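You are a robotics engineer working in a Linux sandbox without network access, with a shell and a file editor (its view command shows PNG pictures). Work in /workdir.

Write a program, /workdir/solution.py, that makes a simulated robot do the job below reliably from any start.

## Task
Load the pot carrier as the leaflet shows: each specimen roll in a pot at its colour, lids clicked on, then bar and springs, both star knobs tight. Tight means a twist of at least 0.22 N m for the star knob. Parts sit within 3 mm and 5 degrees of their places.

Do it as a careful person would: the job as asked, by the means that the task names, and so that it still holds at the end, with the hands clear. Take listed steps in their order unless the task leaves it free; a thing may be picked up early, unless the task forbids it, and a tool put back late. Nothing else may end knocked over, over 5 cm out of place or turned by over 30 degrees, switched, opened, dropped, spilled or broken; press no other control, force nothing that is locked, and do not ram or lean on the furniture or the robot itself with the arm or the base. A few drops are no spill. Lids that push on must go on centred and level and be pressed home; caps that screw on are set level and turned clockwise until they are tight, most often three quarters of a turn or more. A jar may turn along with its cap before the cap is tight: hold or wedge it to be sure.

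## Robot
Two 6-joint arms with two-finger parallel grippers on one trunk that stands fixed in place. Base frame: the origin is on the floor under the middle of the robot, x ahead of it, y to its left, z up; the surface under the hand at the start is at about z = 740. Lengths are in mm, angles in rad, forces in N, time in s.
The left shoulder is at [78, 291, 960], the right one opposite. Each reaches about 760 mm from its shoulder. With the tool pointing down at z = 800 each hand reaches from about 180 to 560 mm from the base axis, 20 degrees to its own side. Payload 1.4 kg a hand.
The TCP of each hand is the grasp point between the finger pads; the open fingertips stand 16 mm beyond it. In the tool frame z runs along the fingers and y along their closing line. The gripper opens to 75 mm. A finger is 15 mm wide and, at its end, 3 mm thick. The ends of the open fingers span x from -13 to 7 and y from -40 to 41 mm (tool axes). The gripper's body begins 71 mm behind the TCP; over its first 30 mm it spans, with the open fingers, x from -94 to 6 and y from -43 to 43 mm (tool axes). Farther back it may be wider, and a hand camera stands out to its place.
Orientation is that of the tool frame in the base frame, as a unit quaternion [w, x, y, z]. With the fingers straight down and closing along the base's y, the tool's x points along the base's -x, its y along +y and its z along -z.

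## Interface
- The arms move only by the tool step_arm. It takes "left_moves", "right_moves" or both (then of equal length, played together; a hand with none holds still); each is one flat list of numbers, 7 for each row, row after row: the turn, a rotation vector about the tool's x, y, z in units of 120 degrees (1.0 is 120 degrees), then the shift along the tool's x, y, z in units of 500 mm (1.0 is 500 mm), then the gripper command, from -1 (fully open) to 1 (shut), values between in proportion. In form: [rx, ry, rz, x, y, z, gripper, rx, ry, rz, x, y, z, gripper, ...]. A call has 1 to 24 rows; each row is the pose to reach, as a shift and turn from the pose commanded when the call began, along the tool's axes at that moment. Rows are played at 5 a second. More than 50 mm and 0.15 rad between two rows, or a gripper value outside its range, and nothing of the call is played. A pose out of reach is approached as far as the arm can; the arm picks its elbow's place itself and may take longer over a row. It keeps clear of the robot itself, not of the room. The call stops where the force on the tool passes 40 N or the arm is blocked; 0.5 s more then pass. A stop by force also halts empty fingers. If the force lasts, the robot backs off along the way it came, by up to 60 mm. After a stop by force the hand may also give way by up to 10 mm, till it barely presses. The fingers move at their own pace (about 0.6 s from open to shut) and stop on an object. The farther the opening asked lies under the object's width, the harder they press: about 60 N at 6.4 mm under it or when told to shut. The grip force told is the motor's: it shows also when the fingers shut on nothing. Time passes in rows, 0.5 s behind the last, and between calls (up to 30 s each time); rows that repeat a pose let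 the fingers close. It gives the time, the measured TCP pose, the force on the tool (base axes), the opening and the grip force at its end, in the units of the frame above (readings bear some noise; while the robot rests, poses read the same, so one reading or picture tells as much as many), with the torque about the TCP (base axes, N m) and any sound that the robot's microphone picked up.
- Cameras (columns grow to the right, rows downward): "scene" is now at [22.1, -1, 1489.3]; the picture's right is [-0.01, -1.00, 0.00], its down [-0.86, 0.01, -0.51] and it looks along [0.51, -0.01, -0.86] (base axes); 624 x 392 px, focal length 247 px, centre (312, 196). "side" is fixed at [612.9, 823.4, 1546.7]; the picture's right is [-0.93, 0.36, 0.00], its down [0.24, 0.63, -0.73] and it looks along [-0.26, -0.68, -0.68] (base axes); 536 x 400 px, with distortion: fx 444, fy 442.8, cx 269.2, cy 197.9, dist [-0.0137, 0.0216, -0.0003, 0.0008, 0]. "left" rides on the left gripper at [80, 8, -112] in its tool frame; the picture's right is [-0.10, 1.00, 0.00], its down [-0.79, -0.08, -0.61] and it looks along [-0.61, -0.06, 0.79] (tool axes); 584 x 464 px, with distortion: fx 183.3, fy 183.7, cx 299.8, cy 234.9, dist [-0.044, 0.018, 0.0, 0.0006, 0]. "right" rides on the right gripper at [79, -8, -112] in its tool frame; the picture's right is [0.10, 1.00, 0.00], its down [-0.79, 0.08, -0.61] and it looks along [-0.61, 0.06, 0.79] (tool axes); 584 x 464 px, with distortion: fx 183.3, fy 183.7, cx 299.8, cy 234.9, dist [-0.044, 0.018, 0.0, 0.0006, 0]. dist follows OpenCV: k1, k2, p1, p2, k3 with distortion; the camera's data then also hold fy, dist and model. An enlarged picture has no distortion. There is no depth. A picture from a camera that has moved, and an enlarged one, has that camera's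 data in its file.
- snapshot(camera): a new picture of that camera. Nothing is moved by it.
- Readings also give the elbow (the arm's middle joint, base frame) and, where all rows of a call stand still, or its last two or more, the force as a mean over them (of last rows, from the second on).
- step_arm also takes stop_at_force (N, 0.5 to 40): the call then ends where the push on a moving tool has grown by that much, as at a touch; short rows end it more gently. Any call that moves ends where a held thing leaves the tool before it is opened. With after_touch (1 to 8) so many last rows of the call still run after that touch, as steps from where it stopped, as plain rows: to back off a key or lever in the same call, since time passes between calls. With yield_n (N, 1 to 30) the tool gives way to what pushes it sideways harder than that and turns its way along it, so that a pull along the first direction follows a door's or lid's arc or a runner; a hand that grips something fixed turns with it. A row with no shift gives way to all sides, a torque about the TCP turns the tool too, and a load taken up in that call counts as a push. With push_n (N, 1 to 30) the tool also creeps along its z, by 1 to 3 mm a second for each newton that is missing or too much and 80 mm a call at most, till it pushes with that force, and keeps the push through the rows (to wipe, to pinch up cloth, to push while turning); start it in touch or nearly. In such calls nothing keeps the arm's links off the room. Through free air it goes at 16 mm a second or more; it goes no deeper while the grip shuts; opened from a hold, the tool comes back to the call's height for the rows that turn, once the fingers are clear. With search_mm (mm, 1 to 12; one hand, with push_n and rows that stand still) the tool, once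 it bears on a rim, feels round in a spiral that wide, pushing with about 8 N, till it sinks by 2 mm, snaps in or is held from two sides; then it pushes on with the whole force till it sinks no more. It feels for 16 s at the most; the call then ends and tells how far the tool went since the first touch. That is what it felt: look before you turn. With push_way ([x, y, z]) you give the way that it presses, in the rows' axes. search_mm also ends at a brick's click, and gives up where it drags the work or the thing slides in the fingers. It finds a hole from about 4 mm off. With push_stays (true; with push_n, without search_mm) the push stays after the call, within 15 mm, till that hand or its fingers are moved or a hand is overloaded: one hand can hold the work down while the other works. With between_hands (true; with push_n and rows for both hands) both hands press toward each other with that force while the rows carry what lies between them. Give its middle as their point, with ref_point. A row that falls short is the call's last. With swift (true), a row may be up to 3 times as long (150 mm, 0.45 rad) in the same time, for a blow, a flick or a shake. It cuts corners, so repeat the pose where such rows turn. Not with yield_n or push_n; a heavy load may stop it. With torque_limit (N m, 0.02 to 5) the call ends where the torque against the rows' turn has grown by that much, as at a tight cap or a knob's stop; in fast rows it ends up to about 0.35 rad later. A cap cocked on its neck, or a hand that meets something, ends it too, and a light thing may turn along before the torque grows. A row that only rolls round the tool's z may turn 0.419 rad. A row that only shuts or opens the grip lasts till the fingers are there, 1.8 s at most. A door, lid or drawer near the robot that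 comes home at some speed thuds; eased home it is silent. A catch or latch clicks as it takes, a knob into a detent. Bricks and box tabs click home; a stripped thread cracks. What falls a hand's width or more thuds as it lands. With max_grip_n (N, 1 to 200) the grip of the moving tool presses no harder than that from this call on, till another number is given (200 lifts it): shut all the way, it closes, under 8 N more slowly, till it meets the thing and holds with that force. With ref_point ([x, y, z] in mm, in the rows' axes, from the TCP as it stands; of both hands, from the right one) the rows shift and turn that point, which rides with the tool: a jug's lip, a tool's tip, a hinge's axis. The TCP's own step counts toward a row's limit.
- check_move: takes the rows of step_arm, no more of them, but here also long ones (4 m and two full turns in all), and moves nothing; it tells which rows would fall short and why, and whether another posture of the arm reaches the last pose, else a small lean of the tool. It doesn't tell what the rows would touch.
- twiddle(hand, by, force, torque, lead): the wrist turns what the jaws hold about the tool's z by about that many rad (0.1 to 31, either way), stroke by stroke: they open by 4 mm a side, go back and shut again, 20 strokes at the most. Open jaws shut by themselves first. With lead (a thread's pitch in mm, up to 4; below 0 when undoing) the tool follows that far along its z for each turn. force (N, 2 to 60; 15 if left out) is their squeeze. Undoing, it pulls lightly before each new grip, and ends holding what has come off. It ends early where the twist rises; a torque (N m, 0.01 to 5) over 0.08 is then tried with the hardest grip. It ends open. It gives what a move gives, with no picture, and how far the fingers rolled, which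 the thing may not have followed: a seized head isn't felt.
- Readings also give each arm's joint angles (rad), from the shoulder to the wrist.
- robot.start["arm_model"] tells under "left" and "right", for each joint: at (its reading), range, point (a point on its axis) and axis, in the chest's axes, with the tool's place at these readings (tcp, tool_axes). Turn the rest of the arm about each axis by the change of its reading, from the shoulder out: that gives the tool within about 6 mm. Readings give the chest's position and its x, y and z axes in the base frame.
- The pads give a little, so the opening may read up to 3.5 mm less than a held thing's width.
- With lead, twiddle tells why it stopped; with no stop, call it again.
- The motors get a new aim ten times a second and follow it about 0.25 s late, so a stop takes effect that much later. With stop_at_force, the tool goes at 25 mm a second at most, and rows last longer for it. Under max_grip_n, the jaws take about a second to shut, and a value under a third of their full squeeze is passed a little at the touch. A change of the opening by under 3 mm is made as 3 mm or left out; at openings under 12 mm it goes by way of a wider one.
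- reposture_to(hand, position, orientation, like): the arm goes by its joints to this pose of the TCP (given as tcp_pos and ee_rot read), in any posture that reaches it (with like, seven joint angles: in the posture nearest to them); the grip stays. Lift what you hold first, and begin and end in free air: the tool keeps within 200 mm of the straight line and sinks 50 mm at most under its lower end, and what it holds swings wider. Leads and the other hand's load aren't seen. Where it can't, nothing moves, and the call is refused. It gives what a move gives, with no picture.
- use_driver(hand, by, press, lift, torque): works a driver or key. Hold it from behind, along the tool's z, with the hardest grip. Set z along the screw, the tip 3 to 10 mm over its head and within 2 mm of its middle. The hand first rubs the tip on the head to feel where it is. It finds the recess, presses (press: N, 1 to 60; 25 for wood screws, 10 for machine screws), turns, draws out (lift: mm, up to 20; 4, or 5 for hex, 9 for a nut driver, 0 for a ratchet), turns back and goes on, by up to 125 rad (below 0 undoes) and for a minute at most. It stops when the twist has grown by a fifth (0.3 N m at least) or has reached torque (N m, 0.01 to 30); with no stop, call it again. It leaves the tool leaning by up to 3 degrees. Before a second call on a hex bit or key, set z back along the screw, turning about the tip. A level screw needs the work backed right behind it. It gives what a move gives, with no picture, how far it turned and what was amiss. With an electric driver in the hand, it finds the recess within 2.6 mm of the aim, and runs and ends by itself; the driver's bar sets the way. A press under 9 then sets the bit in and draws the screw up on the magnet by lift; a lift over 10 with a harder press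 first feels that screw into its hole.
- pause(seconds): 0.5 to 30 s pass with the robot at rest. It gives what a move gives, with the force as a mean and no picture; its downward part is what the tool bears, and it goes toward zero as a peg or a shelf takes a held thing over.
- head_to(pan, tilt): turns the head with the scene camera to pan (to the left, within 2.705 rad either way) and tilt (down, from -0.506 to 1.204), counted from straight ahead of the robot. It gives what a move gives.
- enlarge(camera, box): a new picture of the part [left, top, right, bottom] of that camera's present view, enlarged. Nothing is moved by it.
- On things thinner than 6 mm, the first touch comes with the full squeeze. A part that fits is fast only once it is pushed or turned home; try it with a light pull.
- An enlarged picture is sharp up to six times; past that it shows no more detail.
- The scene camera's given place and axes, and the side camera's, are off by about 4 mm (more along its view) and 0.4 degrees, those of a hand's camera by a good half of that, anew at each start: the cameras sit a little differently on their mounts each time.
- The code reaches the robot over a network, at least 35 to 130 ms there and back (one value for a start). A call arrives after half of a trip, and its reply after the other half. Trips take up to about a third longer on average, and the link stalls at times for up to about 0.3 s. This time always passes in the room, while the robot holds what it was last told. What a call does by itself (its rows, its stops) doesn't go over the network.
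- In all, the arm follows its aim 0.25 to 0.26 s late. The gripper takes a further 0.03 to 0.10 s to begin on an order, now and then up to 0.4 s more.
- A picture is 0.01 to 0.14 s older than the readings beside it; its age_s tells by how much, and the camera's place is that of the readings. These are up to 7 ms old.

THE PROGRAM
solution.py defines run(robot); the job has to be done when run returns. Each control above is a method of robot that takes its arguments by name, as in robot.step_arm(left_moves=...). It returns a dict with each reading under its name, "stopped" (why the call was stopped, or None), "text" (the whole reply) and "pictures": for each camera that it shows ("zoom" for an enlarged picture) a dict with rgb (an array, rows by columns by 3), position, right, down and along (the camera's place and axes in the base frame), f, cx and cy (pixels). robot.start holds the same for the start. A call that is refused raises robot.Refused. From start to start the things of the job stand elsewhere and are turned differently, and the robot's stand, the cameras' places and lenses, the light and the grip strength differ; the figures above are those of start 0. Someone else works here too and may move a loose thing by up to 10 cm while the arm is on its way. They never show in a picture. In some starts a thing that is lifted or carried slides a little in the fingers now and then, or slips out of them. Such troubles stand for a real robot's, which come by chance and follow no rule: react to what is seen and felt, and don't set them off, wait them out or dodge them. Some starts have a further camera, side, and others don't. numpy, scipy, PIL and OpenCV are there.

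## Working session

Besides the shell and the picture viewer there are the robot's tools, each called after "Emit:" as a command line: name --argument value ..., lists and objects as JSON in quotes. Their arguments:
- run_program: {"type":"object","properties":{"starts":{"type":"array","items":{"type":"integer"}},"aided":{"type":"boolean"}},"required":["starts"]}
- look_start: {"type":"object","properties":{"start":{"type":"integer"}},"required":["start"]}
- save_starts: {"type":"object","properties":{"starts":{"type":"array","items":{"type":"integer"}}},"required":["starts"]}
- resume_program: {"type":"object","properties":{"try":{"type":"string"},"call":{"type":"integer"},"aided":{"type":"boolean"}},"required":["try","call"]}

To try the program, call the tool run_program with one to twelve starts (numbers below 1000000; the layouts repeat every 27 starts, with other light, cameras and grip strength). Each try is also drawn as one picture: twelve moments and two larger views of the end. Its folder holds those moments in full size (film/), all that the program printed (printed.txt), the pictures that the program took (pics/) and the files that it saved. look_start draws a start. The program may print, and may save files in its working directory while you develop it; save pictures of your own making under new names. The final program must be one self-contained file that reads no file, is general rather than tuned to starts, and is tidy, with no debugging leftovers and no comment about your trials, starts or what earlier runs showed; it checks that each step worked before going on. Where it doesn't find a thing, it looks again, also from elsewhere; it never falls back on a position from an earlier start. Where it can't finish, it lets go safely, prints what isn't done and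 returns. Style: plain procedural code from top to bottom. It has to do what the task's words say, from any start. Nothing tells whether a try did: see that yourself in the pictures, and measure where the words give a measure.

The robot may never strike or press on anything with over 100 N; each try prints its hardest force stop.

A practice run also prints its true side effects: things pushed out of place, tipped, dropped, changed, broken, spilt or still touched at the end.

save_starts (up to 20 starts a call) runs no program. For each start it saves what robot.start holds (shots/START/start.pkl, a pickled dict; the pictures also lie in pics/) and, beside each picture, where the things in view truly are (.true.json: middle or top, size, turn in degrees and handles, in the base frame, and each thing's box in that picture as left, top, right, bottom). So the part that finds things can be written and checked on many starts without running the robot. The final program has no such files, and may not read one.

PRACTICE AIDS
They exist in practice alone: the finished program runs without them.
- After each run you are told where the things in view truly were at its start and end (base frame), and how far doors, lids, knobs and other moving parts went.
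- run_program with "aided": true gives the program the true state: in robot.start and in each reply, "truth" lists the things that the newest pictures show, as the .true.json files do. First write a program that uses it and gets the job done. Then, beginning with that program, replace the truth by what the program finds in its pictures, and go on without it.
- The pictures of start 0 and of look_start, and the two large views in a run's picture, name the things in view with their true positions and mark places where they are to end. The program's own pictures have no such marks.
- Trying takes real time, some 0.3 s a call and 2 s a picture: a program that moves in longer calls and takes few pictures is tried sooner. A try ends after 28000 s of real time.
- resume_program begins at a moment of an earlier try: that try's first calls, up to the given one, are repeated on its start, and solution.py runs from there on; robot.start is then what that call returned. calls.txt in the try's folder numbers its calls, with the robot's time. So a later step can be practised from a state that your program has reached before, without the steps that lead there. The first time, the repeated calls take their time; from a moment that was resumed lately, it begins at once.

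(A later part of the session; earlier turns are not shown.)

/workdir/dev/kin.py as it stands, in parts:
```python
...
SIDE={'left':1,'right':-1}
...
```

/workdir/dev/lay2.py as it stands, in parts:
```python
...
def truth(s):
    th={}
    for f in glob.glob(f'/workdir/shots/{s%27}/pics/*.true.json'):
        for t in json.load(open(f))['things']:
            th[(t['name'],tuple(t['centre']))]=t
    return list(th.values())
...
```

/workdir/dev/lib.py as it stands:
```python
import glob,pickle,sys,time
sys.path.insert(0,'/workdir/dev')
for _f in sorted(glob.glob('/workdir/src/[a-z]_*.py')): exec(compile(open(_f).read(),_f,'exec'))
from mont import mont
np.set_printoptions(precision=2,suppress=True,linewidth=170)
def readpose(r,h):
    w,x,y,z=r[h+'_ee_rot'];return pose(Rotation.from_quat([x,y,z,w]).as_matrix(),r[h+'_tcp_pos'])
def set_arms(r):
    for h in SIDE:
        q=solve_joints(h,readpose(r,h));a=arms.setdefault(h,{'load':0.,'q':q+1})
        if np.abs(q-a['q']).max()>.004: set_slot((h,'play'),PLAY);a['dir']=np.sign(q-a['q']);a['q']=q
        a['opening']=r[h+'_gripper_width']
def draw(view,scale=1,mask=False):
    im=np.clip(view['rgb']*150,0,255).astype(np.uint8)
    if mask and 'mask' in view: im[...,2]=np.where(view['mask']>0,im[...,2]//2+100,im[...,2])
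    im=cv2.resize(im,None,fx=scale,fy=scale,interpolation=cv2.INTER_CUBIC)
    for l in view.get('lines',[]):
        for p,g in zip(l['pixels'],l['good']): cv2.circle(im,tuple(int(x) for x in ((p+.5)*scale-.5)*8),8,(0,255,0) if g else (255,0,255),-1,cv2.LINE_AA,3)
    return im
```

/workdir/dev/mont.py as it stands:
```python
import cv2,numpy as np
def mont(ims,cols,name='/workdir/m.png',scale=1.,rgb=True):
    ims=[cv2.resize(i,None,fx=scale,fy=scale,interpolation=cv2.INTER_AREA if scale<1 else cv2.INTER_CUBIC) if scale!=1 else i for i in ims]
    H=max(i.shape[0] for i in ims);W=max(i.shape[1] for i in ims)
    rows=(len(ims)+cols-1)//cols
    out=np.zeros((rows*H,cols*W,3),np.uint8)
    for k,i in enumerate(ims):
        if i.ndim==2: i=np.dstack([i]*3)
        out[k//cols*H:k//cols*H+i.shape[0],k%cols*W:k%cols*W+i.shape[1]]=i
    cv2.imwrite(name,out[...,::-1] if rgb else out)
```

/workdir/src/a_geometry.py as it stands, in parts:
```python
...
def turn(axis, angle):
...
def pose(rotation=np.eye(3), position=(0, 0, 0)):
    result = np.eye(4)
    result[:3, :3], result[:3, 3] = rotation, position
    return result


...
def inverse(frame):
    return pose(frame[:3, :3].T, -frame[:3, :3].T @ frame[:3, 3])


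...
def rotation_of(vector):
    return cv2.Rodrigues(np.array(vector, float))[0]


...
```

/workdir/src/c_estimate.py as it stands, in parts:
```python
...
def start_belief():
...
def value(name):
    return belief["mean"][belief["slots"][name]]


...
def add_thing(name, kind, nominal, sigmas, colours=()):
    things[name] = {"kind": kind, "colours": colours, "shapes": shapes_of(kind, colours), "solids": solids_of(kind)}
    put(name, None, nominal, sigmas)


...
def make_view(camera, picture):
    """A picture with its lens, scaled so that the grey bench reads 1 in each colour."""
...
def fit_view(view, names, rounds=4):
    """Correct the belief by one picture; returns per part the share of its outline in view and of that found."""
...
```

```bash
cd /workdir && cat dev/geo1.py dev/geo0.py; ls runs; ls runs/007_start2 | head; python dev/lay2.py | head -30; python -c "
import sys;sys.path.insert(0,'dev')
from lay2 import truth
for t in truth(2): print(t)
"
```

```text
from lib import *
A=pickle.load(open('/workdir/runs/007_start2/w.pkl','rb'))
for h in SIDE:
    X=np.mean([inverse(readpose(l['read'],h))@make_view(h,l['pic'])['pose'] for l in A if l['cam']==h],0)
    print(h,X[:3,3],np.round(vector_of(X[:3,:3]),5).tolist())
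for s in (0,1,5,9):
    d=pickle.load(open(f'/workdir/shots/{s}/start.pkl','rb'))
    for h in SIDE:
        p=d['pictures'][h];X=inverse(readpose(d,h))@make_view(h,p)['pose'];print(s,h,X[:3,3],np.degrees(vector_of(X[:3,:3])),p['f'],p['cx'],p['cy'],p['dist']*100,p['rgb'].shape,d['pictures']['scene']['f'])
from fitk import *
A=pickle.load(open('/workdir/runs/007_start2/ba.pkl','rb'))
L=[l for l in A if l['cam'] in SIDE]
for l in L:
    h=l['cam'];l['M']=readpose(l['read'],h);l['q']=ik(h,l['M']);l['X']=np.linalg.inv(l['M'])@camT(l['pic']);l['g']=grav(h,l['q'])
def model(v,l,gauge=1):
    h=l['cam'];w=v[7:].reshape(2,-1)[int(h=='right')]
    q=l['q']+w[:6]+np.radians([0,.04,.05,.35,.8,0])*l['g']
    l['Ttool']=fk(h,q)
    T=se3(v[:6]*gauge)@fk(h,q)@l['X']@se3(w[6:12]);T[:3,3]+=(T[:3,3]-[500,0,900])*v[6]*gauge;return T
sg=np.r_[[20]*3,[.02]*3,.02,np.tile(np.r_[[.02]*6,[2.5]*3,[.005]*3],2)]
U=[l for l in L if not l['zoom'] and l.get('n',0)>50 and l['tag']=='cal']
def res(v):
    out=[]
    for l in U:
        T=model(v,l);out.append(np.r_[(T[:3,3]-l['T'][:3,3])/.5,np.degrees(Rot.from_matrix(T[:3,:3]@l['T'][:3,:3].T).as_rotvec())/.08])
    return np.r_[np.ravel(out),v/sg]
v=least_squares(res,np.zeros(len(sg)),x_scale=sg).x
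for l in A:
    l['W']=model(v,l,0) if l['cam'] in SIDE else camT(l['pic'])
pickle.dump(A,open('/workdir/runs/007_start2/w.pkl','wb'))
def T3(*o): return tri([A[i]['W'] for i,_,_ in o],[norm(A[i]['pic'],[u,v])[0] for i,u,v in o])
def onz(i,u,v,z):
    T=A[i]['W'];d=T[:3,:3]@np.r_[norm(A[i]['pic'],[u,v])[0],1];return T[:3,3]+d*(z-T[2,3])/d[2]
a=T3((72,316,203),(75,128,300));b=T3((99,273,411),(126,346,410));c=T3((99,296,299),(126,362,286));print(a,b,c,np.linalg.norm(a-b))
o=(a+b)/2;ex=(b-a)[:2]/np.linalg.norm((b-a)[:2]);ey=np.array([-ex[1],ex[0]]);print(o,np.arctan2(ex[1],ex[0]))
loc=lambda p:np.r_[(p-o)[:2]@ex,(p-o)[:2]@ey,p[2]]
for z in (748,750,752,754):
  print(z,[loc(onz(*k,z)) for k in((99,381,46),(99,259,213),(75,205,109),(90,184,345),(99,503,118),(99,475,153),(99,558,224),(99,215,210),(75,243,45))])
for z in (764,768,772): print(z,[loc(onz(*k,z)) for k in((99,452,279),(75,120,338),(95,192,215))])
003_start1
004_start3
005_start3
006_start3
007_start2
008_start30
008_start32
008_start34
008_start38
008_start45
008_start50
ba.pkl
calls.txt
film
film.png
log.pkl
pics
printed.txt
solution.py
w.pkl
0 [(307, 'spring'), (314, 'knob')] [(591, 'pot'), (637, 'lid'), (657, 'lid')] [(39, 'lid', 'lid'), (42, 'pot', 'roll')]
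1 [(297, 'spring'), (309, 'roll')] [(591, 'lid'), (613, 'pot'), (665, 'lid')] [(35, 'spring', 'spring'), (43, 'knob', 'lid')]
2 [(179, 'spring'), (253, 'knob')] [(553, 'pot'), (570, 'lid'), (571, 'lid')] [(35, 'knob', 'lid'), (40, 'lid', 'spring')]
3 [(289, 'roll'), (297, 'spring')] [(615, 'lid'), (681, 'pot'), (735, 'lid')] [(42, 'lid', 'spring'), (47, 'knob', 'spring')]
4 [(230, 'roll'), (253, 'roll')] [(549, 'lid'), (589, 'pot'), (634, 'lid')] [(28, 'knob', 'spring'), (43, 'knob', 'lid')]
5 [(324, 'roll'), (329, 'spring')] [(613, 'lid'), (696, 'lid'), (700, 'pot')] [(29, 'lid', 'lid'), (39, 'pot', 'pot')]
6 [(236, 'spring'), (245, 'roll')] [(530, 'pot'), (572, 'pot'), (585, 'lid')] [(43, 'pot', 'pot'), (52, 'knob', 'lid')]
7 [(259, 'roll'), (267, 'roll')] [(574, 'spring'), (666, 'lid'), (733, 'lid')] [(25, 'lid', 'lid'), (50, 'roll', 'roll')]
8 [(263, 'knob'), (263, 'spring')] [(507, 'lid'), (585, 'lid'), (615, 'pot')] [(40, 'knob', 'spring'), (45, 'roll', 'roll')]
9 [(236, 'roll'), (250, 'spring')] [(557, 'lid'), (558, 'pot'), (600, 'lid')] [(32, 'spring', 'spring'), (39, 'lid', 'lid')]
10 [(292, 'roll'), (293, 'spring')] [(581, 'pot'), (649, 'lid'), (650, 'lid')] [(30, 'pot', 'roll'), (39, 'knob', 'lid')]
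11 [(284, 'knob'), (323, 'roll')] [(643, 'pot'), (660, 'lid'), (721, 'pot')] [(49, 'roll', 'roll'), (54, 'pot', 'pot')]
12 [(229, 'roll'), (232, 'spring')] [(582, 'pot'), (611, 'lid'), (643, 'pot')] [(42, 'pot', 'pot'), (66, 'roll', 'roll')]
13 [(255, 'spring'), (306, 'spring')] [(597, 'lid'), (621, 'pot'), (628, 'lid')] [(36, 'spring', 'spring'), (42, 'roll', 'roll')]
14 [(181, 'roll'), (217, 'roll')] [(529, 'lid'), (548, 'pot'), (584, 'lid')] [(38, 'knob', 'lid'), (45, 'pot', 'pot')]
15 [(200, 'roll'), (201, 'knob')] [(470, 'pot'), (489, 'pot'), (513, 'lid')] [(27, 'roll', 'roll'), (46, 'roll', 'pot')]
16 [(290, 'spring'), (295, 'pot')] [(510, 'pot'), (549, 'lid'), (648, 'lid')] [(26, 'knob', 'spring'), (29, 'roll', 'roll')]
17 [(303, 'spring'), (327, 'roll')] [(549, 'lid'), (600, 'lid'), (637, 'pot')] [(25, 'roll', 'roll'), (32, 'roll', 'pot')]
18 [(342, 'roll'), (371, 'spring')] [(622, 'lid'), (721, 'lid'), (755, 'pot')] [(30, 'roll', 'pot'), (45, 'knob', 'spring')]
19 [(316, 'knob'), (322, 'roll')] [(576, 'pot'), (625, 'lid'), (698, 'lid')] [(34, 'knob', 'spring'), (35, 'pot', 'roll')]
20 [(327, 'roll'), (333, 'spring')] [(583, 'pot'), (615, 'lid'), (616, 'pot')] [(47, 'knob', 'spring'), (48, 'knob', 'spring')]
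21 [(230, 'spring'), (255, 'roll')] [(581, 'lid'), (596, 'lid'), (657, 'pot')] [(28, 'knob', 'spring'), (31, 'lid', 'lid')]
22 [(175, 'knob'), (209, 'spring')] [(455, 'lid'), (514, 'lid'), (562, 'pot')] [(35, 'pot', 'pot'), (57, 'knob', 'spring')]
23 [(189, 'roll'), (205, 'roll')] [(678, 'lid'), (690, 'lid'), (701, 'lid')] [(23, 'roll', 'roll'), (40, 'roll', 'pot')]
24 [(211, 'spring'), (239, 'roll')] [(524, 'lid'), (524, 'pot'), (603, 'lid')] [(32, 'roll', 'pot'), (35, 'knob', 'lid')]
25 [(241, 'roll'), (265, 'spring')] [(584, 'pot'), (615, 'lid'), (662, 'pot')] [(29, 'knob', 'spring'), (42, 'lid', 'spring')]
26 [(216, 'spring'), (269, 'spring')] [(523, 'lid'), (542, 'lid'), (597, 'pot')] [(34, 'roll', 'roll'), (39, 'pot', 'pot')]
{'name': 'small test pot', 'centre': [504.0, 453.0, 780.0], 'size': [46.0, 46.0, 80.0], 'yaw': -80.0, 'tilt': 0, 'foot_top_z': [740.0, 820.0], 'box': [281, 242, 299, 275]}
{'name': 'red specimen roll', 'centre': [329.0, 345.0, 772.0], 'size': [31.0, 31.0, 64.0], 'yaw': -94.0, 'tilt': 0, 'foot_top_z': [740.0, 803.0], 'box': [224, 190, 245, 216]}
{'name': 'small test pot', 'centre': [439.0, 380.0, 780.0], 'size': [46.0, 46.0, 80.0], 'yaw': 178.0, 'tilt': 0, 'foot_top_z': [740.0, 820.0], 'box': [257, 225, 271, 259]}
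{'name': 'yellow specimen roll', 'centre': [266.0, 537.0, 772.0], 'size': [31.0, 31.0, 64.0], 'yaw': 88.0, 'tilt': 0, 'foot_top_z': [740.0, 803.0], 'box': [312, 156, 331, 182]}
{'name': 'small test pot', 'centre': [607.0, 385.0, 780.0], 'size': [46.0, 46.0, 80.0], 'yaw': 146.0, 'tilt': 0, 'foot_top_z': [740.0, 820.0], 'box': [263, 267, 281, 297]}
{'name': 'green specimen roll', 'centre': [493.0, 300.0, 772.0], 'size': [31.0, 31.0, 64.0], 'yaw': -43.0, 'tilt': 0, 'foot_top_z': [740.0, 803.0]}
{'name': 'small test pot', 'centre': [551.0, 151.0, 780.0], 'size': [46.0, 46.0, 80.0], 'yaw': 102.0, 'tilt': 0, 'foot_top_z': [740.0, 820.0], 'box': [179, 258, 207, 287]}
{'name': 'blue specimen roll', 'centre': [379.0, 269.0, 772.0], 'size': [31.0, 31.0, 64.0], 'yaw': -86.0, 'tilt': 0, 'foot_top_z': [740.0, 803.0], 'box': [198, 211, 221, 236]}
{'name': 'clamp bar', 'centre': [283.0, 96.0, 747.0], 'size': [364.0, 28.0, 14.0], 'yaw': -79.0, 'tilt': 0, 'foot_top_z': [740.0, 754.0], 'box': [58, 158, 200, 210]}
{'name': 'clamp spring', 'centre': [230.0, -241.0, 750.0], 'size': [18.0, 17.0, 20.0], 'yaw': -57.0, 'tilt': 0, 'foot_top_z': [740.0, 760.0]}
{'name': 'clamp spring', 'centre': [393.0, -199.0, 750.0], 'size': [18.0, 17.0, 20.0], 'yaw': -109.0, 'tilt': 0, 'foot_top_z': [740.0, 760.0], 'box': [42, 227, 59, 236]}
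{'name': 'test pot lid', 'centre': [324.0, -166.0, 748.0], 'size': [54.0, 54.0, 16.0], 'yaw': -87.0, 'tilt': 0, 'foot_top_z': [740.0, 756.0], 'box': [13, 196, 55, 219]}
{'name': 'test pot lid', 'centre': [523.0, -225.0, 748.0], 'size': [54.0, 54.0, 16.0], 'yaw': -74.0, 'tilt': 0, 'foot_top_z': [740.0, 756.0], 'box': [70, 256, 96, 271]}
{'name': 'test pot lid', 'centre': [585.0, -74.0, 748.0], 'size': [54.0, 54.0, 16.0], 'yaw': -118.0, 'tilt': 0, 'foot_top_z': [740.0, 756.0], 'box': [129, 267, 150, 281]}
{'name': 'test pot lid', 'centre': [629.0, -260.0, 748.0], 'size': [54.0, 54.0, 16.0], 'yaw': -35.0, 'tilt': 0, 'foot_top_z': [740.0, 756.0], 'box': [88, 277, 110, 290]}
{'name': 'star knob', 'centre': [251.0, -133.0, 752.0], 'size': [36.0, 36.0, 25.0], 'yaw': -74.0, 'tilt': 0, 'foot_top_z': [740.0, 765.0], 'box': [-10, 170, 25, 189]}
```

View /workdir/start0/pics/000_scene.png

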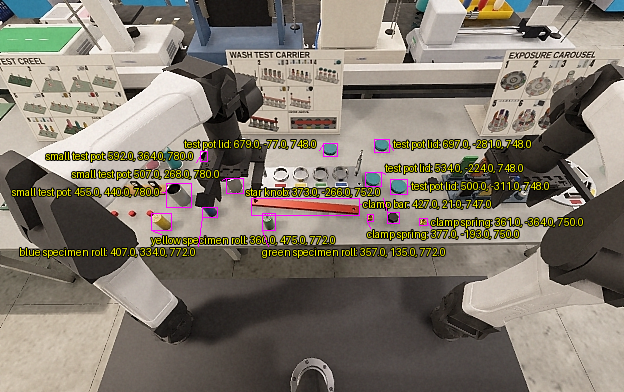

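```bash
cd /workdir/dev && cat > v1.py <<'E'
from lib import *
A=pickle.load(open('/workdir/runs/007_start2/w.pkl','rb'))
for i,l in enumerate(A): print(i,l['cam'],l['tag'],int(l['zoom']),round(l['pic']['f']),end=' | ')
mont([A[i]['pic']['rgb'] for i in (72,75,90,95,99,126)],3)
E
python v1.py
```

```text
0 scene survey 0 256 | 1 scene survey 1 1533 | 2 scene survey 1 1533 | 3 scene survey 1 1531 | 4 scene survey 1 1533 | 5 scene survey 1 1533 | 6 scene survey 1 1533 | 7 scene survey 1 1533 | 8 scene survey 1 1533 | 9 scene survey 1 1533 | 10 scene survey 1 1533 | 11 scene survey 1 1533 | 12 scene survey 1 1533 | 13 scene survey 1 1533 | 14 scene survey 1 1531 | 15 scene survey 1 1533 | 16 scene survey 1 1533 | 17 scene survey 1 1531 | 18 scene survey 1 1533 | 19 scene survey 1 1531 | 20 scene survey 1 1533 | 21 scene survey 1 1531 | 22 scene survey 1 1531 | 23 scene survey 1 1531 | 24 scene survey 1 1531 | 25 left cal 0 183 | 26 scene grip 1 568 | 27 scene grip 1 1531 | 28 side grip 1 1127 | 29 side grip 1 2628 | 30 left cal 0 183 | 31 scene grip 1 663 | 32 scene grip 1 1531 | 33 side grip 1 1035 | 34 side grip 1 2628 | 35 left cal 0 183 | 36 scene grip 1 672 | 37 scene grip 1 1533 | 38 side grip 1 1016 | 39 side grip 1 2628 | 40 left cal 0 183 | 41 scene grip 1 541 | 42 scene grip 1 1472 | 43 side grip 1 1170 | 44 side grip 1 2619 | 45 left cal 0 183 | 46 scene grip 1 677 | 47 scene grip 1 1533 | 48 side grip 1 993 | 49 side grip 1 2628 | 50 left fing 0 183 | 51 left fing 1 659 | 52 left fing 0 183 | 53 left fing 1 659 | 54 left fing 0 183 | 55 left fing 1 659 | 56 left fing 0 183 | 57 left fing 1 659 | 58 left fing 0 183 | 59 left fing 1 659 | 60 left cal 0 183 | 61 left calz 1 400 | 62 left close 1 926 | 63 left close 1 817 | 64 left close 1 1056 | 65 left cal 0 183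 | 66 left calz 1 400 | 67 left close 1 705 | 68 left close 1 1079 | 69 left close 1 1032 | 70 left cal 0 183 | 71 left calz 1 400 | 72 left close 1 847 | 73 left cal 0 183 | 74 left calz 1 400 | 75 left close 1 560 | 76 left close 1 866 | 77 left cal 0 183 | 78 left calz 1 400 | 79 left close 1 844 | 80 left close 1 749 | 81 left close 1 760 | 82 left cal 0 183 | 83 left calz 1 400 | 84 left close 1 694 | 85 left close 1 669 | 86 left cal 0 183 | 87 left calz 1 400 | 88 left close 1 790 | 89 left close 1 785 | 90 left close 1 1076 | 91 left close 1 990 | 92 left cal 0 183 | 93 left calz 1 400 | 94 left close 1 510 | 95 left close 1 859 | 96 left close 1 931 | 97 right cal 0 183 | 98 right calz 1 400 | 99 right close 1 817 | 100 right close 1 795 | 101 right close 1 892 | 102 right close 1 1064 | 103 right cal 0 183 | 104 right calz 1 400 | 105 right close 1 582 | 106 right close 1 810 | 107 right close 1 934 | 108 right close 1 824 | 109 right cal 0 183 | 110 right calz 1 400 | 111 right close 1 462 | 112 right close 1 711 | 113 right cal 0 183 | 114 right calz 1 400 | 115 right close 1 610 | 116 right close 1 463 | 117 right close 1 926 | 118 right close 1 908 | 119 right cal 0 183 | 120 right calz 1 400 | 121 right close 1 633 | 122 right close 1 568 | 123 right close 1 958 | 124 right cal 0 183 | 125 right calz 1 400 | 126 right close 1 711 | 127 right close 1 927 | 128 right cal 0 183 | 129 right calz 1 400 | 130 right close 1 283 | 131 right close 1 654 | 
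```

View /workdir/m.png

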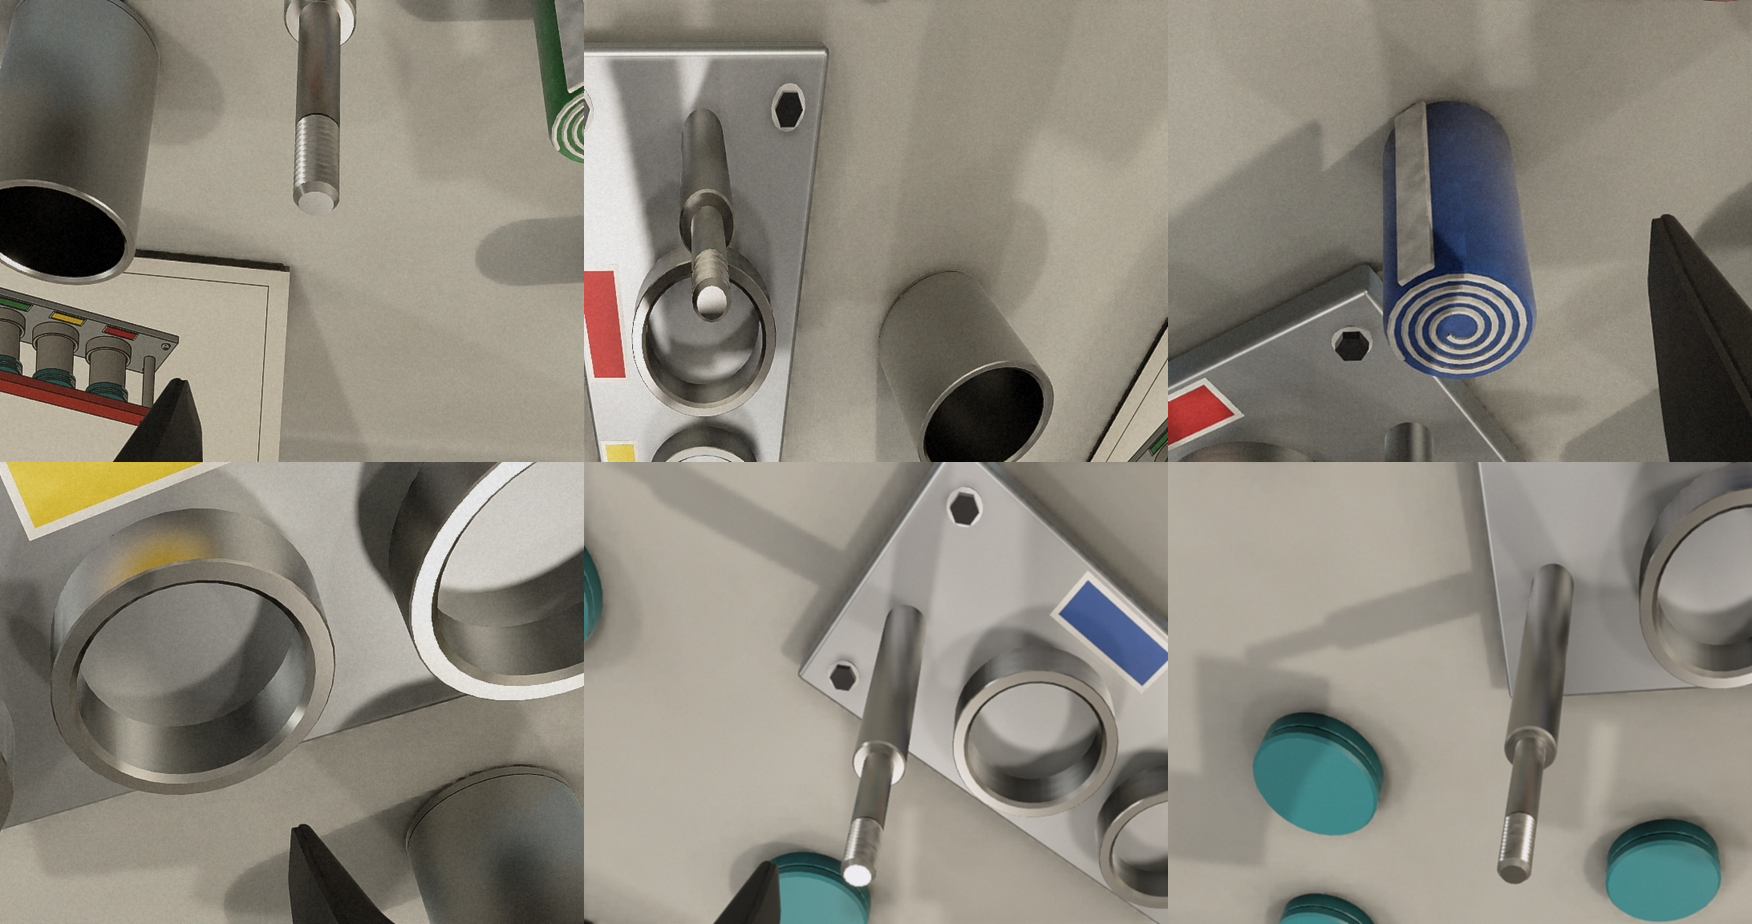

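```bash
cd /workdir/dev && cat > v1.py <<'E'
from lib import *
A=pickle.load(open('/workdir/runs/007_start2/w.pkl','rb'))
mont([A[i]['pic']['rgb'] for i in (100,101,102,106,107,108,112,115,117,118,122,123,127,131,62,63)],4,scale=.8)
E
python v1.py
```

```text
(no output)
```

View /workdir/m.png

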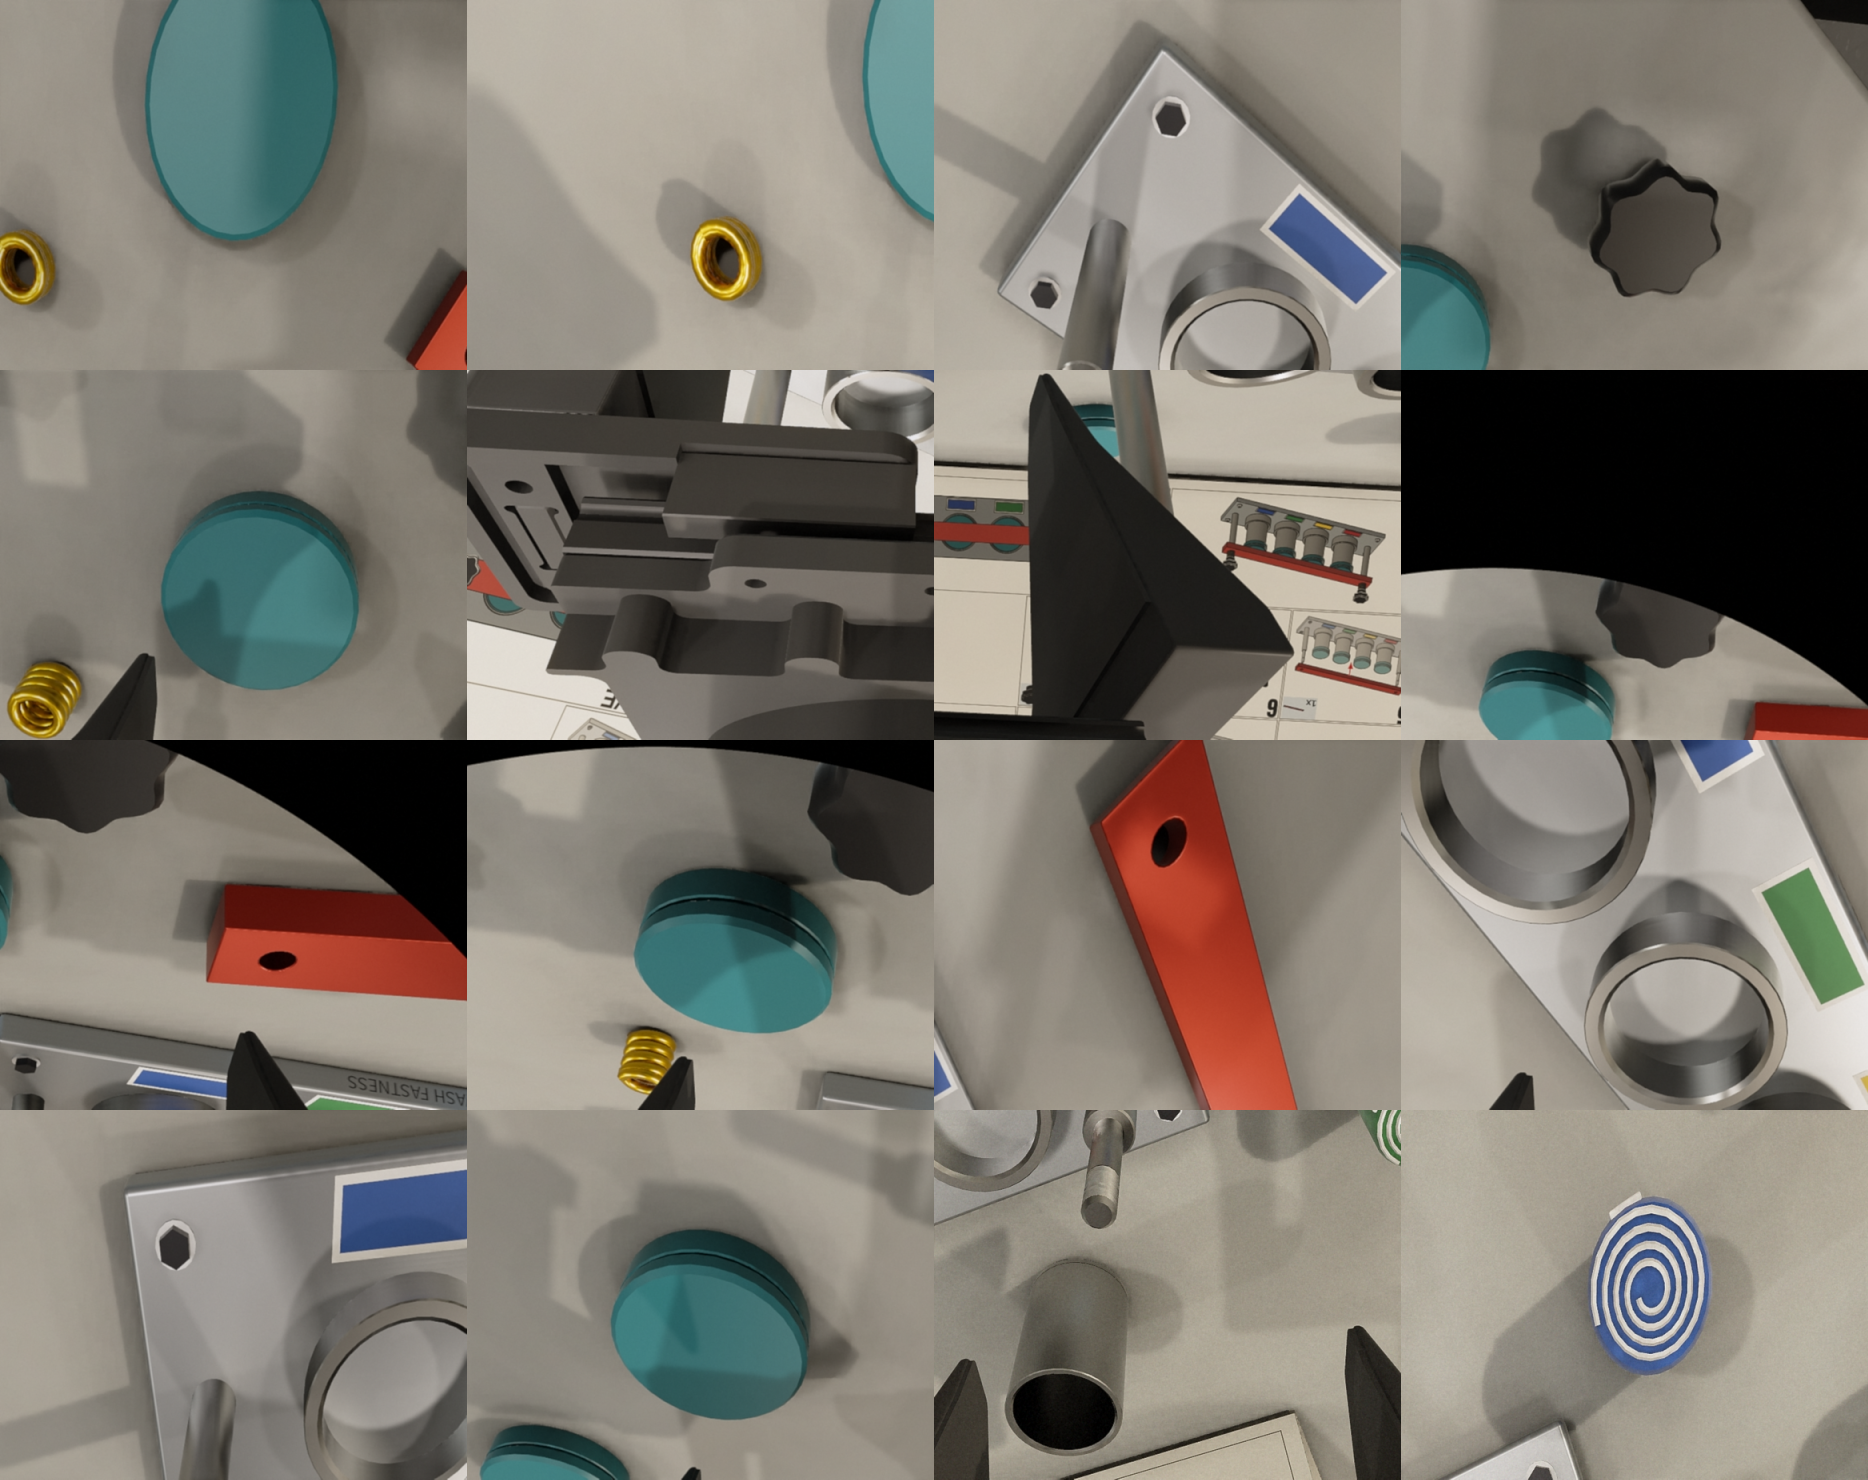

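```bash
cd /workdir/dev && cat >> lib.py <<'E'
def kind_of(n):
    n=n.split()[-1]
    return n
def add_truth(th,sig=2.):
    for k,t in enumerate(th):
        kind=kind_of(t['name']);col=(t['name'].split()[0],) if kind=='roll' else ()
        s=ON_TABLE*sig
        if kind=='bar': s[5]=.02
        add_thing(f'{kind}{k}',kind,pose(turn(2,np.radians(t['yaw'])),[*t['centre'][:2],TABLE]),s,col)
def hand_cams(A):
    for h in SIDE:
        ls=[l for l in A if l['cam']==h and not l['zoom']]
        HAND_CAMERA[h]=inverse(readpose(ls[0]['read'],h))@make_view(h,ls[0]['pic'])['pose'] if ls else pose(rotation_of([-.533,-.483,1.415]),[79,-8,-112])
E
cat > v2.py <<'E'
from lib import *
from lay2 import truth
A=pickle.load(open('/workdir/runs/007_start2/w.pkl','rb'))
start_belief();hand_cams(A);add_truth(truth(2))
add_thing('carrier','carrier',pose(turn(2,-1.576),[447,47,TABLE]),[3,3,0,0,0,.01],COLOURS)
ims=[]
for i,l in enumerate(A):
    if l['cam']=='side' or l['tag'] in('grip','fing'): continue
    set_arms(l['read']);t=time.time()
    v=make_view(l['cam'],l['pic'])
    if l['zoom'] and l['cam'] in SIDE:
        p0=[x for x in A[:i] if x['cam']==l['cam'] and not x['zoom']][-1]
        d=inverse(make_view(l['cam'],p0['pic'])['pose'])@v['pose']
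        if np.abs(d-np.eye(4)).max()>1e-2: print('zoom pose differs',d)
    s=fit_view(v,list(things))
    if l['tag'] in('cal',) or i==0: print(i,l['cam'],round(time.time()-t,2),{k:(round(a,1),round(float(b),1)) for k,(a,b) in s.items() if a>0.2})
    if i in(0,25,45,70,97,113): ims.append(draw(v,1.3 if i else 1.2,True))
for h in SIDE: print(h,np.degrees(value((h,'offset'))),value((h,'mount')))
mont(ims,2)
E
python v2.py
```

```text
0 scene 0.17 {'pot0': (1.0, 1.0), 'roll1': (1.0, 0.4), 'pot2': (1.0, 1.0), 'roll3': (1.0, 0.7), 'pot4': (1.0, 1.0), 'roll5': (1.0, 0.2), 'pot6': (1.0, 1.0), 'roll7': (1.0, 0.4), 'bar8': (1.0, 1.0), 'spring9': (1.0, 1.0), 'spring10': (1.0, 0.8), 'lid11': (1.0, 1.0), 'lid12': (1.0, 1.0), 'lid13': (1.0, 0.9), 'lid14': (1.0, 1.0), 'knob15': (1.0, 1.0), 'carrier': (1.0, 1.0)}
25 left 0.14 {'roll5': (0.8, 0.3), 'pot6': (1.0, 1.0), 'roll7': (1.0, 0.6), 'bar8': (0.9, 1.0), 'spring10': (1.0, 1.0), 'lid12': (0.8, 0.8), 'lid13': (1.0, 1.0), 'lid14': (1.0, 1.0), 'carrier': (0.9, 1.0)}
30 left 0.14 {'pot0': (1.0, 0.7), 'pot2': (1.0, 0.6), 'pot4': (1.0, 1.0), 'roll5': (1.0, 0.4), 'pot6': (1.0, 0.9), 'lid12': (0.7, 0.9), 'lid13': (1.0, 0.9), 'lid14': (1.0, 0.8), 'carrier': (0.5, 1.0)}
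35 left 0.14 {'pot0': (1.0, 0.8), 'roll1': (1.0, 0.7), 'pot2': (1.0, 1.0), 'roll3': (0.3, 1.0), 'roll5': (0.8, 0.3), 'pot6': (0.6, 1.0), 'roll7': (1.0, 0.7), 'bar8': (1.0, 1.0), 'spring10': (1.0, 1.0), 'lid11': (1.0, 0.7), 'lid12': (0.8, 0.8), 'lid13': (1.0, 0.9), 'lid14': (1.0, 0.9), 'knob15': (0.5, 0.6), 'carrier': (1.0, 1.0)}
40 left 0.04 {}
45 left 0.13 {'pot0': (1.0, 0.9), 'roll1': (1.0, 0.9), 'pot2': (1.0, 1.0), 'roll3': (0.6, 0.9), 'roll5': (1.0, 0.3), 'pot6': (1.0, 0.9), 'roll7': (1.0, 0.6), 'bar8': (0.2, 1.0), 'carrier': (1.0, 1.0)}
60 left 0.15 {'pot0': (1.0, 0.5), 'pot2': (1.0, 0.8), 'pot4': (1.0, 0.7), 'roll5': (1.0, 0.3), 'pot6': (0.9, 1.0), 'roll7': (1.0, 0.9), 'bar8': (0.3, 1.0), 'spring10': (1.0, 1.0), 'lid11': (0.7, 0.7), 'lid12': (1.0, 1.0), 'lid13': (1.0, 0.6), 'lid14': (1.0, 0.8), 'carrier': (1.0, 1.0)}
zoom pose differs [[ 1.   -0.    0.    0.  ]
 [ 0.    1.    0.    0.07]
 [-0.   -0.    1.   -0.07]
 [ 0.    0.    0.    1.  ]]
zoom pose differs [[ 1.   -0.    0.    0.  ]
 [ 0.    1.    0.    0.07]
 [-0.   -0.    1.   -0.07]
 [ 0.    0.    0.    1.  ]]
zoom pose differs [[ 1.   -0.    0.    0.  ]
 [ 0.    1.    0.    0.07]
 [-0.   -0.    1.   -0.07]
 [ 0.    0.    0.    1.  ]]
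zoom pose differs [[ 1.   -0.    0.    0.  ]
 [ 0.    1.    0.    0.07]
 [-0.   -0.    1.   -0.07]
 [ 0.    0.    0.    1.  ]]
65 left 0.15 {'pot4': (0.5, 0.8), 'roll5': (1.0, 0.5), 'roll7': (0.3, 0.7), 'spring10': (1.0, 1.0), 'lid11': (1.0, 0.8), 'lid12': (0.9, 0.8), 'knob15': (0.6, 0.6), 'carrier': (1.0, 1.0)}
zoom pose differs [[ 1.    0.   -0.    0.09]
 [-0.    1.   -0.   -0.04]
 [ 0.    0.    1.   -0.03]
 [ 0.    0.    0.    1.  ]]
70 left 0.13 {'pot0': (1.0, 0.8), 'pot2': (1.0, 0.8), 'roll5': (1.0, 0.4), 'pot6': (1.0, 1.0), 'roll7': (0.6, 0.9), 'lid13': (1.0, 0.9), 'carrier': (0.7, 0.9)}
zoom pose differs [[ 1.    0.    0.    0.88]
 [-0.    1.    0.    0.43]
 [-0.   -0.    1.    0.57]
 [ 0.    0.    0.    1.  ]]
73 left 0.12 {'pot6': (1.0, 0.9), 'bar8': (0.7, 1.0), 'spring10': (1.0, 1.0), 'lid12': (1.0, 0.6), 'knob15': (0.5, 0.8), 'carrier': (1.0, 1.0)}
zoom pose differs [[ 1.    0.   -0.   -0.  ]
 [-0.    1.   -0.   -0.08]
 [ 0.    0.    1.    0.06]
 [ 0.    0.    0.    1.  ]]
zoom pose differs [[ 1.    0.   -0.   -0.  ]
 [-0.    1.   -0.   -0.08]
 [ 0.    0.    1.    0.06]
 [ 0.    0.    0.    1.  ]]
zoom pose differs [[ 1.    0.   -0.   -0.  ]
 [-0.    1.   -0.   -0.08]
 [ 0.    0.    1.    0.06]
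 [ 0.    0.    0.    1.  ]]
77 left 0.12 {'pot0': (1.0, 0.5), 'roll1': (1.0, 0.9), 'pot2': (1.0, 0.9), 'pot4': (1.0, 0.9), 'roll5': (1.0, 0.6), 'pot6': (0.6, 1.0), 'roll7': (1.0, 0.6), 'bar8': (1.0, 1.0), 'spring9': (1.0, 0.9), 'lid11': (1.0, 0.9), 'knob15': (1.0, 0.9), 'carrier': (0.7, 1.0)}
zoom pose differs [[ 1.    0.    0.   -0.05]
 [-0.    1.    0.    0.13]
 [-0.   -0.    1.   -0.  ]
 [ 0.    0.    0.    1.  ]]
zoom pose differs [[ 1.   -0.    0.   -0.05]
 [ 0.    1.    0.    0.13]
 [-0.   -0.    1.   -0.  ]
 [ 0.    0.    0.    1.  ]]
zoom pose differs [[ 1.   -0.    0.   -0.05]
 [ 0.    1.    0.    0.13]
 [-0.   -0.    1.   -0.  ]
 [ 0.    0.    0.    1.  ]]
zoom pose differs [[ 1.   -0.    0.   -0.05]
 [ 0.    1.    0.    0.13]
 [-0.   -0.    1.   -0.  ]
 [ 0.    0.    0.    1.  ]]
82 left 0.13 {'pot0': (1.0, 0.5), 'pot2': (1.0, 0.8), 'pot4': (0.5, 0.7), 'roll5': (1.0, 0.2), 'pot6': (1.0, 1.0), 'roll7': (0.4, 0.7), 'lid13': (1.0, 0.9), 'lid14': (0.5, 1.0), 'carrier': (0.8, 0.9)}
zoom pose differs [[ 1.   -0.    0.    0.  ]
 [ 0.    1.    0.    0.08]
 [-0.   -0.    1.   -0.06]
 [ 0.    0.    0.    1.  ]]
zoom pose differs [[ 1.   -0.    0.    0.  ]
 [ 0.    1.    0.    0.08]
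 [-0.   -0.    1.   -0.06]
 [ 0.    0.    0.    1.  ]]
zoom pose differs [[ 1.   -0.    0.    0.  ]
 [ 0.    1.    0.    0.08]
 [-0.   -0.    1.   -0.06]
 [ 0.    0.    0.    1.  ]]
86 left 0.12 {'pot0': (1.0, 0.6), 'roll1': (1.0, 0.8), 'pot2': (1.0, 0.9), 'pot4': (0.6, 1.0), 'roll7': (1.0, 0.4), 'bar8': (1.0, 1.0), 'spring9': (1.0, 1.0), 'spring10': (1.0, 1.0), 'lid11': (1.0, 1.0), 'knob15': (1.0, 0.8), 'carrier': (0.5, 1.0)}
zoom pose differs [[ 1.    0.    0.    0.  ]
 [-0.    1.    0.    0.07]
 [-0.   -0.    1.   -0.07]
 [ 0.    0.    0.    1.  ]]
zoom pose differs [[ 1.    0.    0.    0.  ]
 [-0.    1.    0.    0.07]
 [-0.   -0.    1.   -0.07]
 [ 0.    0.    0.    1.  ]]
zoom pose differs [[ 1.    0.    0.    0.  ]
 [-0.    1.    0.    0.07]
 [-0.   -0.    1.   -0.07]
 [ 0.    0.    0.    1.  ]]
zoom pose differs [[ 1.    0.    0.    0.  ]
 [-0.    1.    0.    0.07]
 [-0.   -0.    1.   -0.07]
 [ 0.    0.    0.    1.  ]]
zoom pose differs [[ 1.    0.    0.    0.  ]
 [-0.    1.    0.    0.07]
 [-0.   -0.    1.   -0.07]
 [ 0.    0.    0.    1.  ]]
92 left 0.13 {'roll5': (0.3, 0.3), 'pot6': (0.4, 0.7), 'spring10': (1.0, 1.0), 'lid11': (0.5, 0.8), 'lid12': (0.7, 0.5), 'lid13': (0.4, 1.0), 'carrier': (1.0, 0.9)}
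zoom pose differs [[ 1.    0.    0.    0.19]
 [-0.    1.    0.    0.03]
 [-0.   -0.    1.   -0.12]
 [ 0.    0.    0.    1.  ]]
zoom pose differs [[ 1.    0.   -0.    0.23]
 [-0.    1.   -0.    0.09]
 [ 0.    0.    1.   -0.04]
 [ 0.    0.    0.    1.  ]]
zoom pose differs [[ 1.    0.   -0.    0.23]
 [-0.    1.   -0.    0.09]
 [ 0.    0.    1.   -0.04]
 [ 0.    0.    0.    1.  ]]
zoom pose differs [[ 1.    0.   -0.    0.23]
 [-0.    1.   -0.    0.09]
 [ 0.    0.    1.   -0.04]
 [ 0.    0.    0.    1.  ]]
97 right 0.12 {'pot0': (1.0, 0.9), 'roll1': (1.0, 0.7), 'pot2': (1.0, 1.0), 'roll3': (1.0, 0.8), 'roll7': (1.0, 0.4), 'bar8': (1.0, 0.7), 'spring10': (1.0, 1.0), 'lid11': (0.7, 1.0), 'lid12': (1.0, 0.9), 'lid13': (0.7, 0.8), 'lid14': (1.0, 1.0), 'carrier': (1.0, 0.9)}
zoom pose differs [[ 1.   -0.   -0.   -0.87]
 [ 0.    1.   -0.   -0.15]
 [ 0.    0.    1.   -0.14]
 [ 0.    0.    0.    1.  ]]
zoom pose differs [[ 1.   -0.   -0.   -1.01]
 [ 0.    1.   -0.   -0.22]
 [ 0.    0.    1.   -0.06]
 [ 0.    0.    0.    1.  ]]
zoom pose differs [[ 1.   -0.   -0.   -1.01]
 [ 0.    1.   -0.   -0.22]
 [ 0.    0.    1.   -0.06]
 [ 0.    0.    0.    1.  ]]
zoom pose differs [[ 1.   -0.   -0.   -1.01]
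 [ 0.    1.   -0.   -0.22]
 [ 0.    0.    1.   -0.06]
 [ 0.    0.    0.    1.  ]]
zoom pose differs [[ 1.   -0.   -0.   -1.01]
 [ 0.    1.   -0.   -0.22]
 [ 0.    0.    1.   -0.06]
 [ 0.    0.    0.    1.  ]]
103 right 0.11 {'pot0': (1.0, 0.8), 'roll1': (1.0, 0.4), 'pot2': (1.0, 0.8), 'roll3': (1.0, 0.7), 'pot4': (1.0, 0.8), 'roll7': (1.0, 0.5), 'bar8': (0.7, 1.0), 'spring9': (1.0, 0.9), 'spring10': (0.4, 1.0), 'lid11': (1.0, 1.0), 'lid12': (0.4, 1.0), 'lid14': (0.8, 1.0), 'knob15': (1.0, 1.0), 'carrier': (1.0, 1.0)}
zoom pose differs [[ 1.    0.    0.    0.31]
 [-0.    1.   -0.    0.2 ]
 [-0.    0.    1.    0.16]
 [ 0.    0.    0.    1.  ]]
zoom pose differs [[ 1.    0.    0.    0.24]
 [-0.    1.   -0.    0.26]
 [-0.    0.    1.    0.2 ]
 [ 0.    0.    0.    1.  ]]
zoom pose differs [[ 1.    0.    0.    0.24]
 [-0.    1.   -0.    0.26]
 [-0.    0.    1.    0.2 ]
 [ 0.    0.    0.    1.  ]]
zoom pose differs [[ 1.    0.    0.    0.24]
 [-0.    1.   -0.    0.26]
 [-0.    0.    1.    0.2 ]
 [ 0.    0.    0.    1.  ]]
zoom pose differs [[ 1.    0.    0.    0.24]
 [-0.    1.   -0.    0.26]
 [-0.    0.    1.    0.2 ]
 [ 0.    0.    0.    1.  ]]
109 right 0.1 {'pot6': (1.0, 0.8), 'spring10': (1.0, 0.9), 'lid11': (0.7, 0.4), 'lid12': (1.0, 0.8), 'lid14': (0.6, 0.6), 'carrier': (0.9, 0.9)}
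zoom pose differs [[ 1.   -0.    0.    0.1 ]
 [ 0.    1.    0.    0.01]
 [-0.   -0.    1.    0.01]
 [ 0.    0.    0.    1.  ]]
zoom pose differs [[ 1.   -0.    0.    0.1 ]
 [ 0.    1.   -0.    0.01]
 [-0.    0.    1.    0.01]
 [ 0.    0.    0.    1.  ]]
zoom pose differs [[ 1.   -0.    0.    0.1 ]
 [ 0.    1.   -0.    0.01]
 [-0.    0.    1.    0.01]
 [ 0.    0.    0.    1.  ]]
113 right 0.13 {'pot0': (1.0, 0.5), 'pot2': (1.0, 0.3), 'pot4': (0.8, 0.2), 'roll5': (1.0, 0.7), 'roll7': (1.0, 0.5), 'bar8': (0.6, 0.4), 'spring9': (1.0, 0.0), 'spring10': (0.7, 1.0), 'lid11': (1.0, 0.9), 'lid13': (0.8, 1.0), 'knob15': (1.0, 0.6), 'carrier': (0.8, 0.5)}
119 right 0.13 {'roll1': (0.4, 0.8), 'roll3': (1.0, 0.6), 'bar8': (1.0, 0.8), 'lid13': (1.0, 0.9), 'carrier': (0.9, 0.9)}
124 right 0.13 {'pot6': (1.0, 0.9), 'spring10': (1.0, 1.0), 'lid12': (1.0, 1.0), 'lid13': (1.0, 0.8), 'lid14': (0.7, 0.8), 'carrier': (1.0, 1.0)}
zoom pose differs [[ 1.   -0.    0.   -0.11]
 [ 0.    1.   -0.    0.08]
 [-0.    0.    1.   -0.04]
 [ 0.    0.    0.    1.  ]]
zoom pose differs [[ 1.   -0.    0.   -0.11]
 [ 0.    1.   -0.    0.08]
 [-0.    0.    1.   -0.04]
 [ 0.    0.    0.    1.  ]]
zoom pose differs [[ 1.   -0.    0.   -0.11]
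 [ 0.    1.   -0.    0.08]
 [-0.    0.    1.   -0.04]
 [ 0.    0.    0.    1.  ]]
128 right 0.13 {'pot4': (0.3, 0.0), 'roll5': (0.9, 0.3), 'pot6': (0.6, 0.7), 'lid12': (1.0, 0.7), 'lid13': (0.4, 0.8), 'lid14': (0.9, 0.8), 'carrier': (0.9, 0.9)}
zoom pose differs [[ 1.   -0.   -0.   -0.26]
 [ 0.    1.   -0.   -0.08]
 [ 0.    0.    1.   -0.12]
 [ 0.    0.    0.    1.  ]]
zoom pose differs [[ 1.   -0.   -0.   -0.27]
 [ 0.    1.   -0.    0.01]
 [ 0.    0.    1.   -0.17]
 [ 0.    0.    0.    1.  ]]
zoom pose differs [[ 1.   -0.   -0.   -0.27]
 [ 0.    1.   -0.    0.01]
 [ 0.    0.    1.   -0.17]
 [ 0.    0.    0.    1.  ]]
left [ 0.33 -0.65 -0.31  0.27 -0.72  0.81] [ 0.28 -2.53 -3.68 -0.   -0.   -0.  ]
right [-0.41 -0.63  0.57  0.75 -0.53 -0.95] [-3.99 -5.74 -1.65  0.    0.   -0.  ]
```

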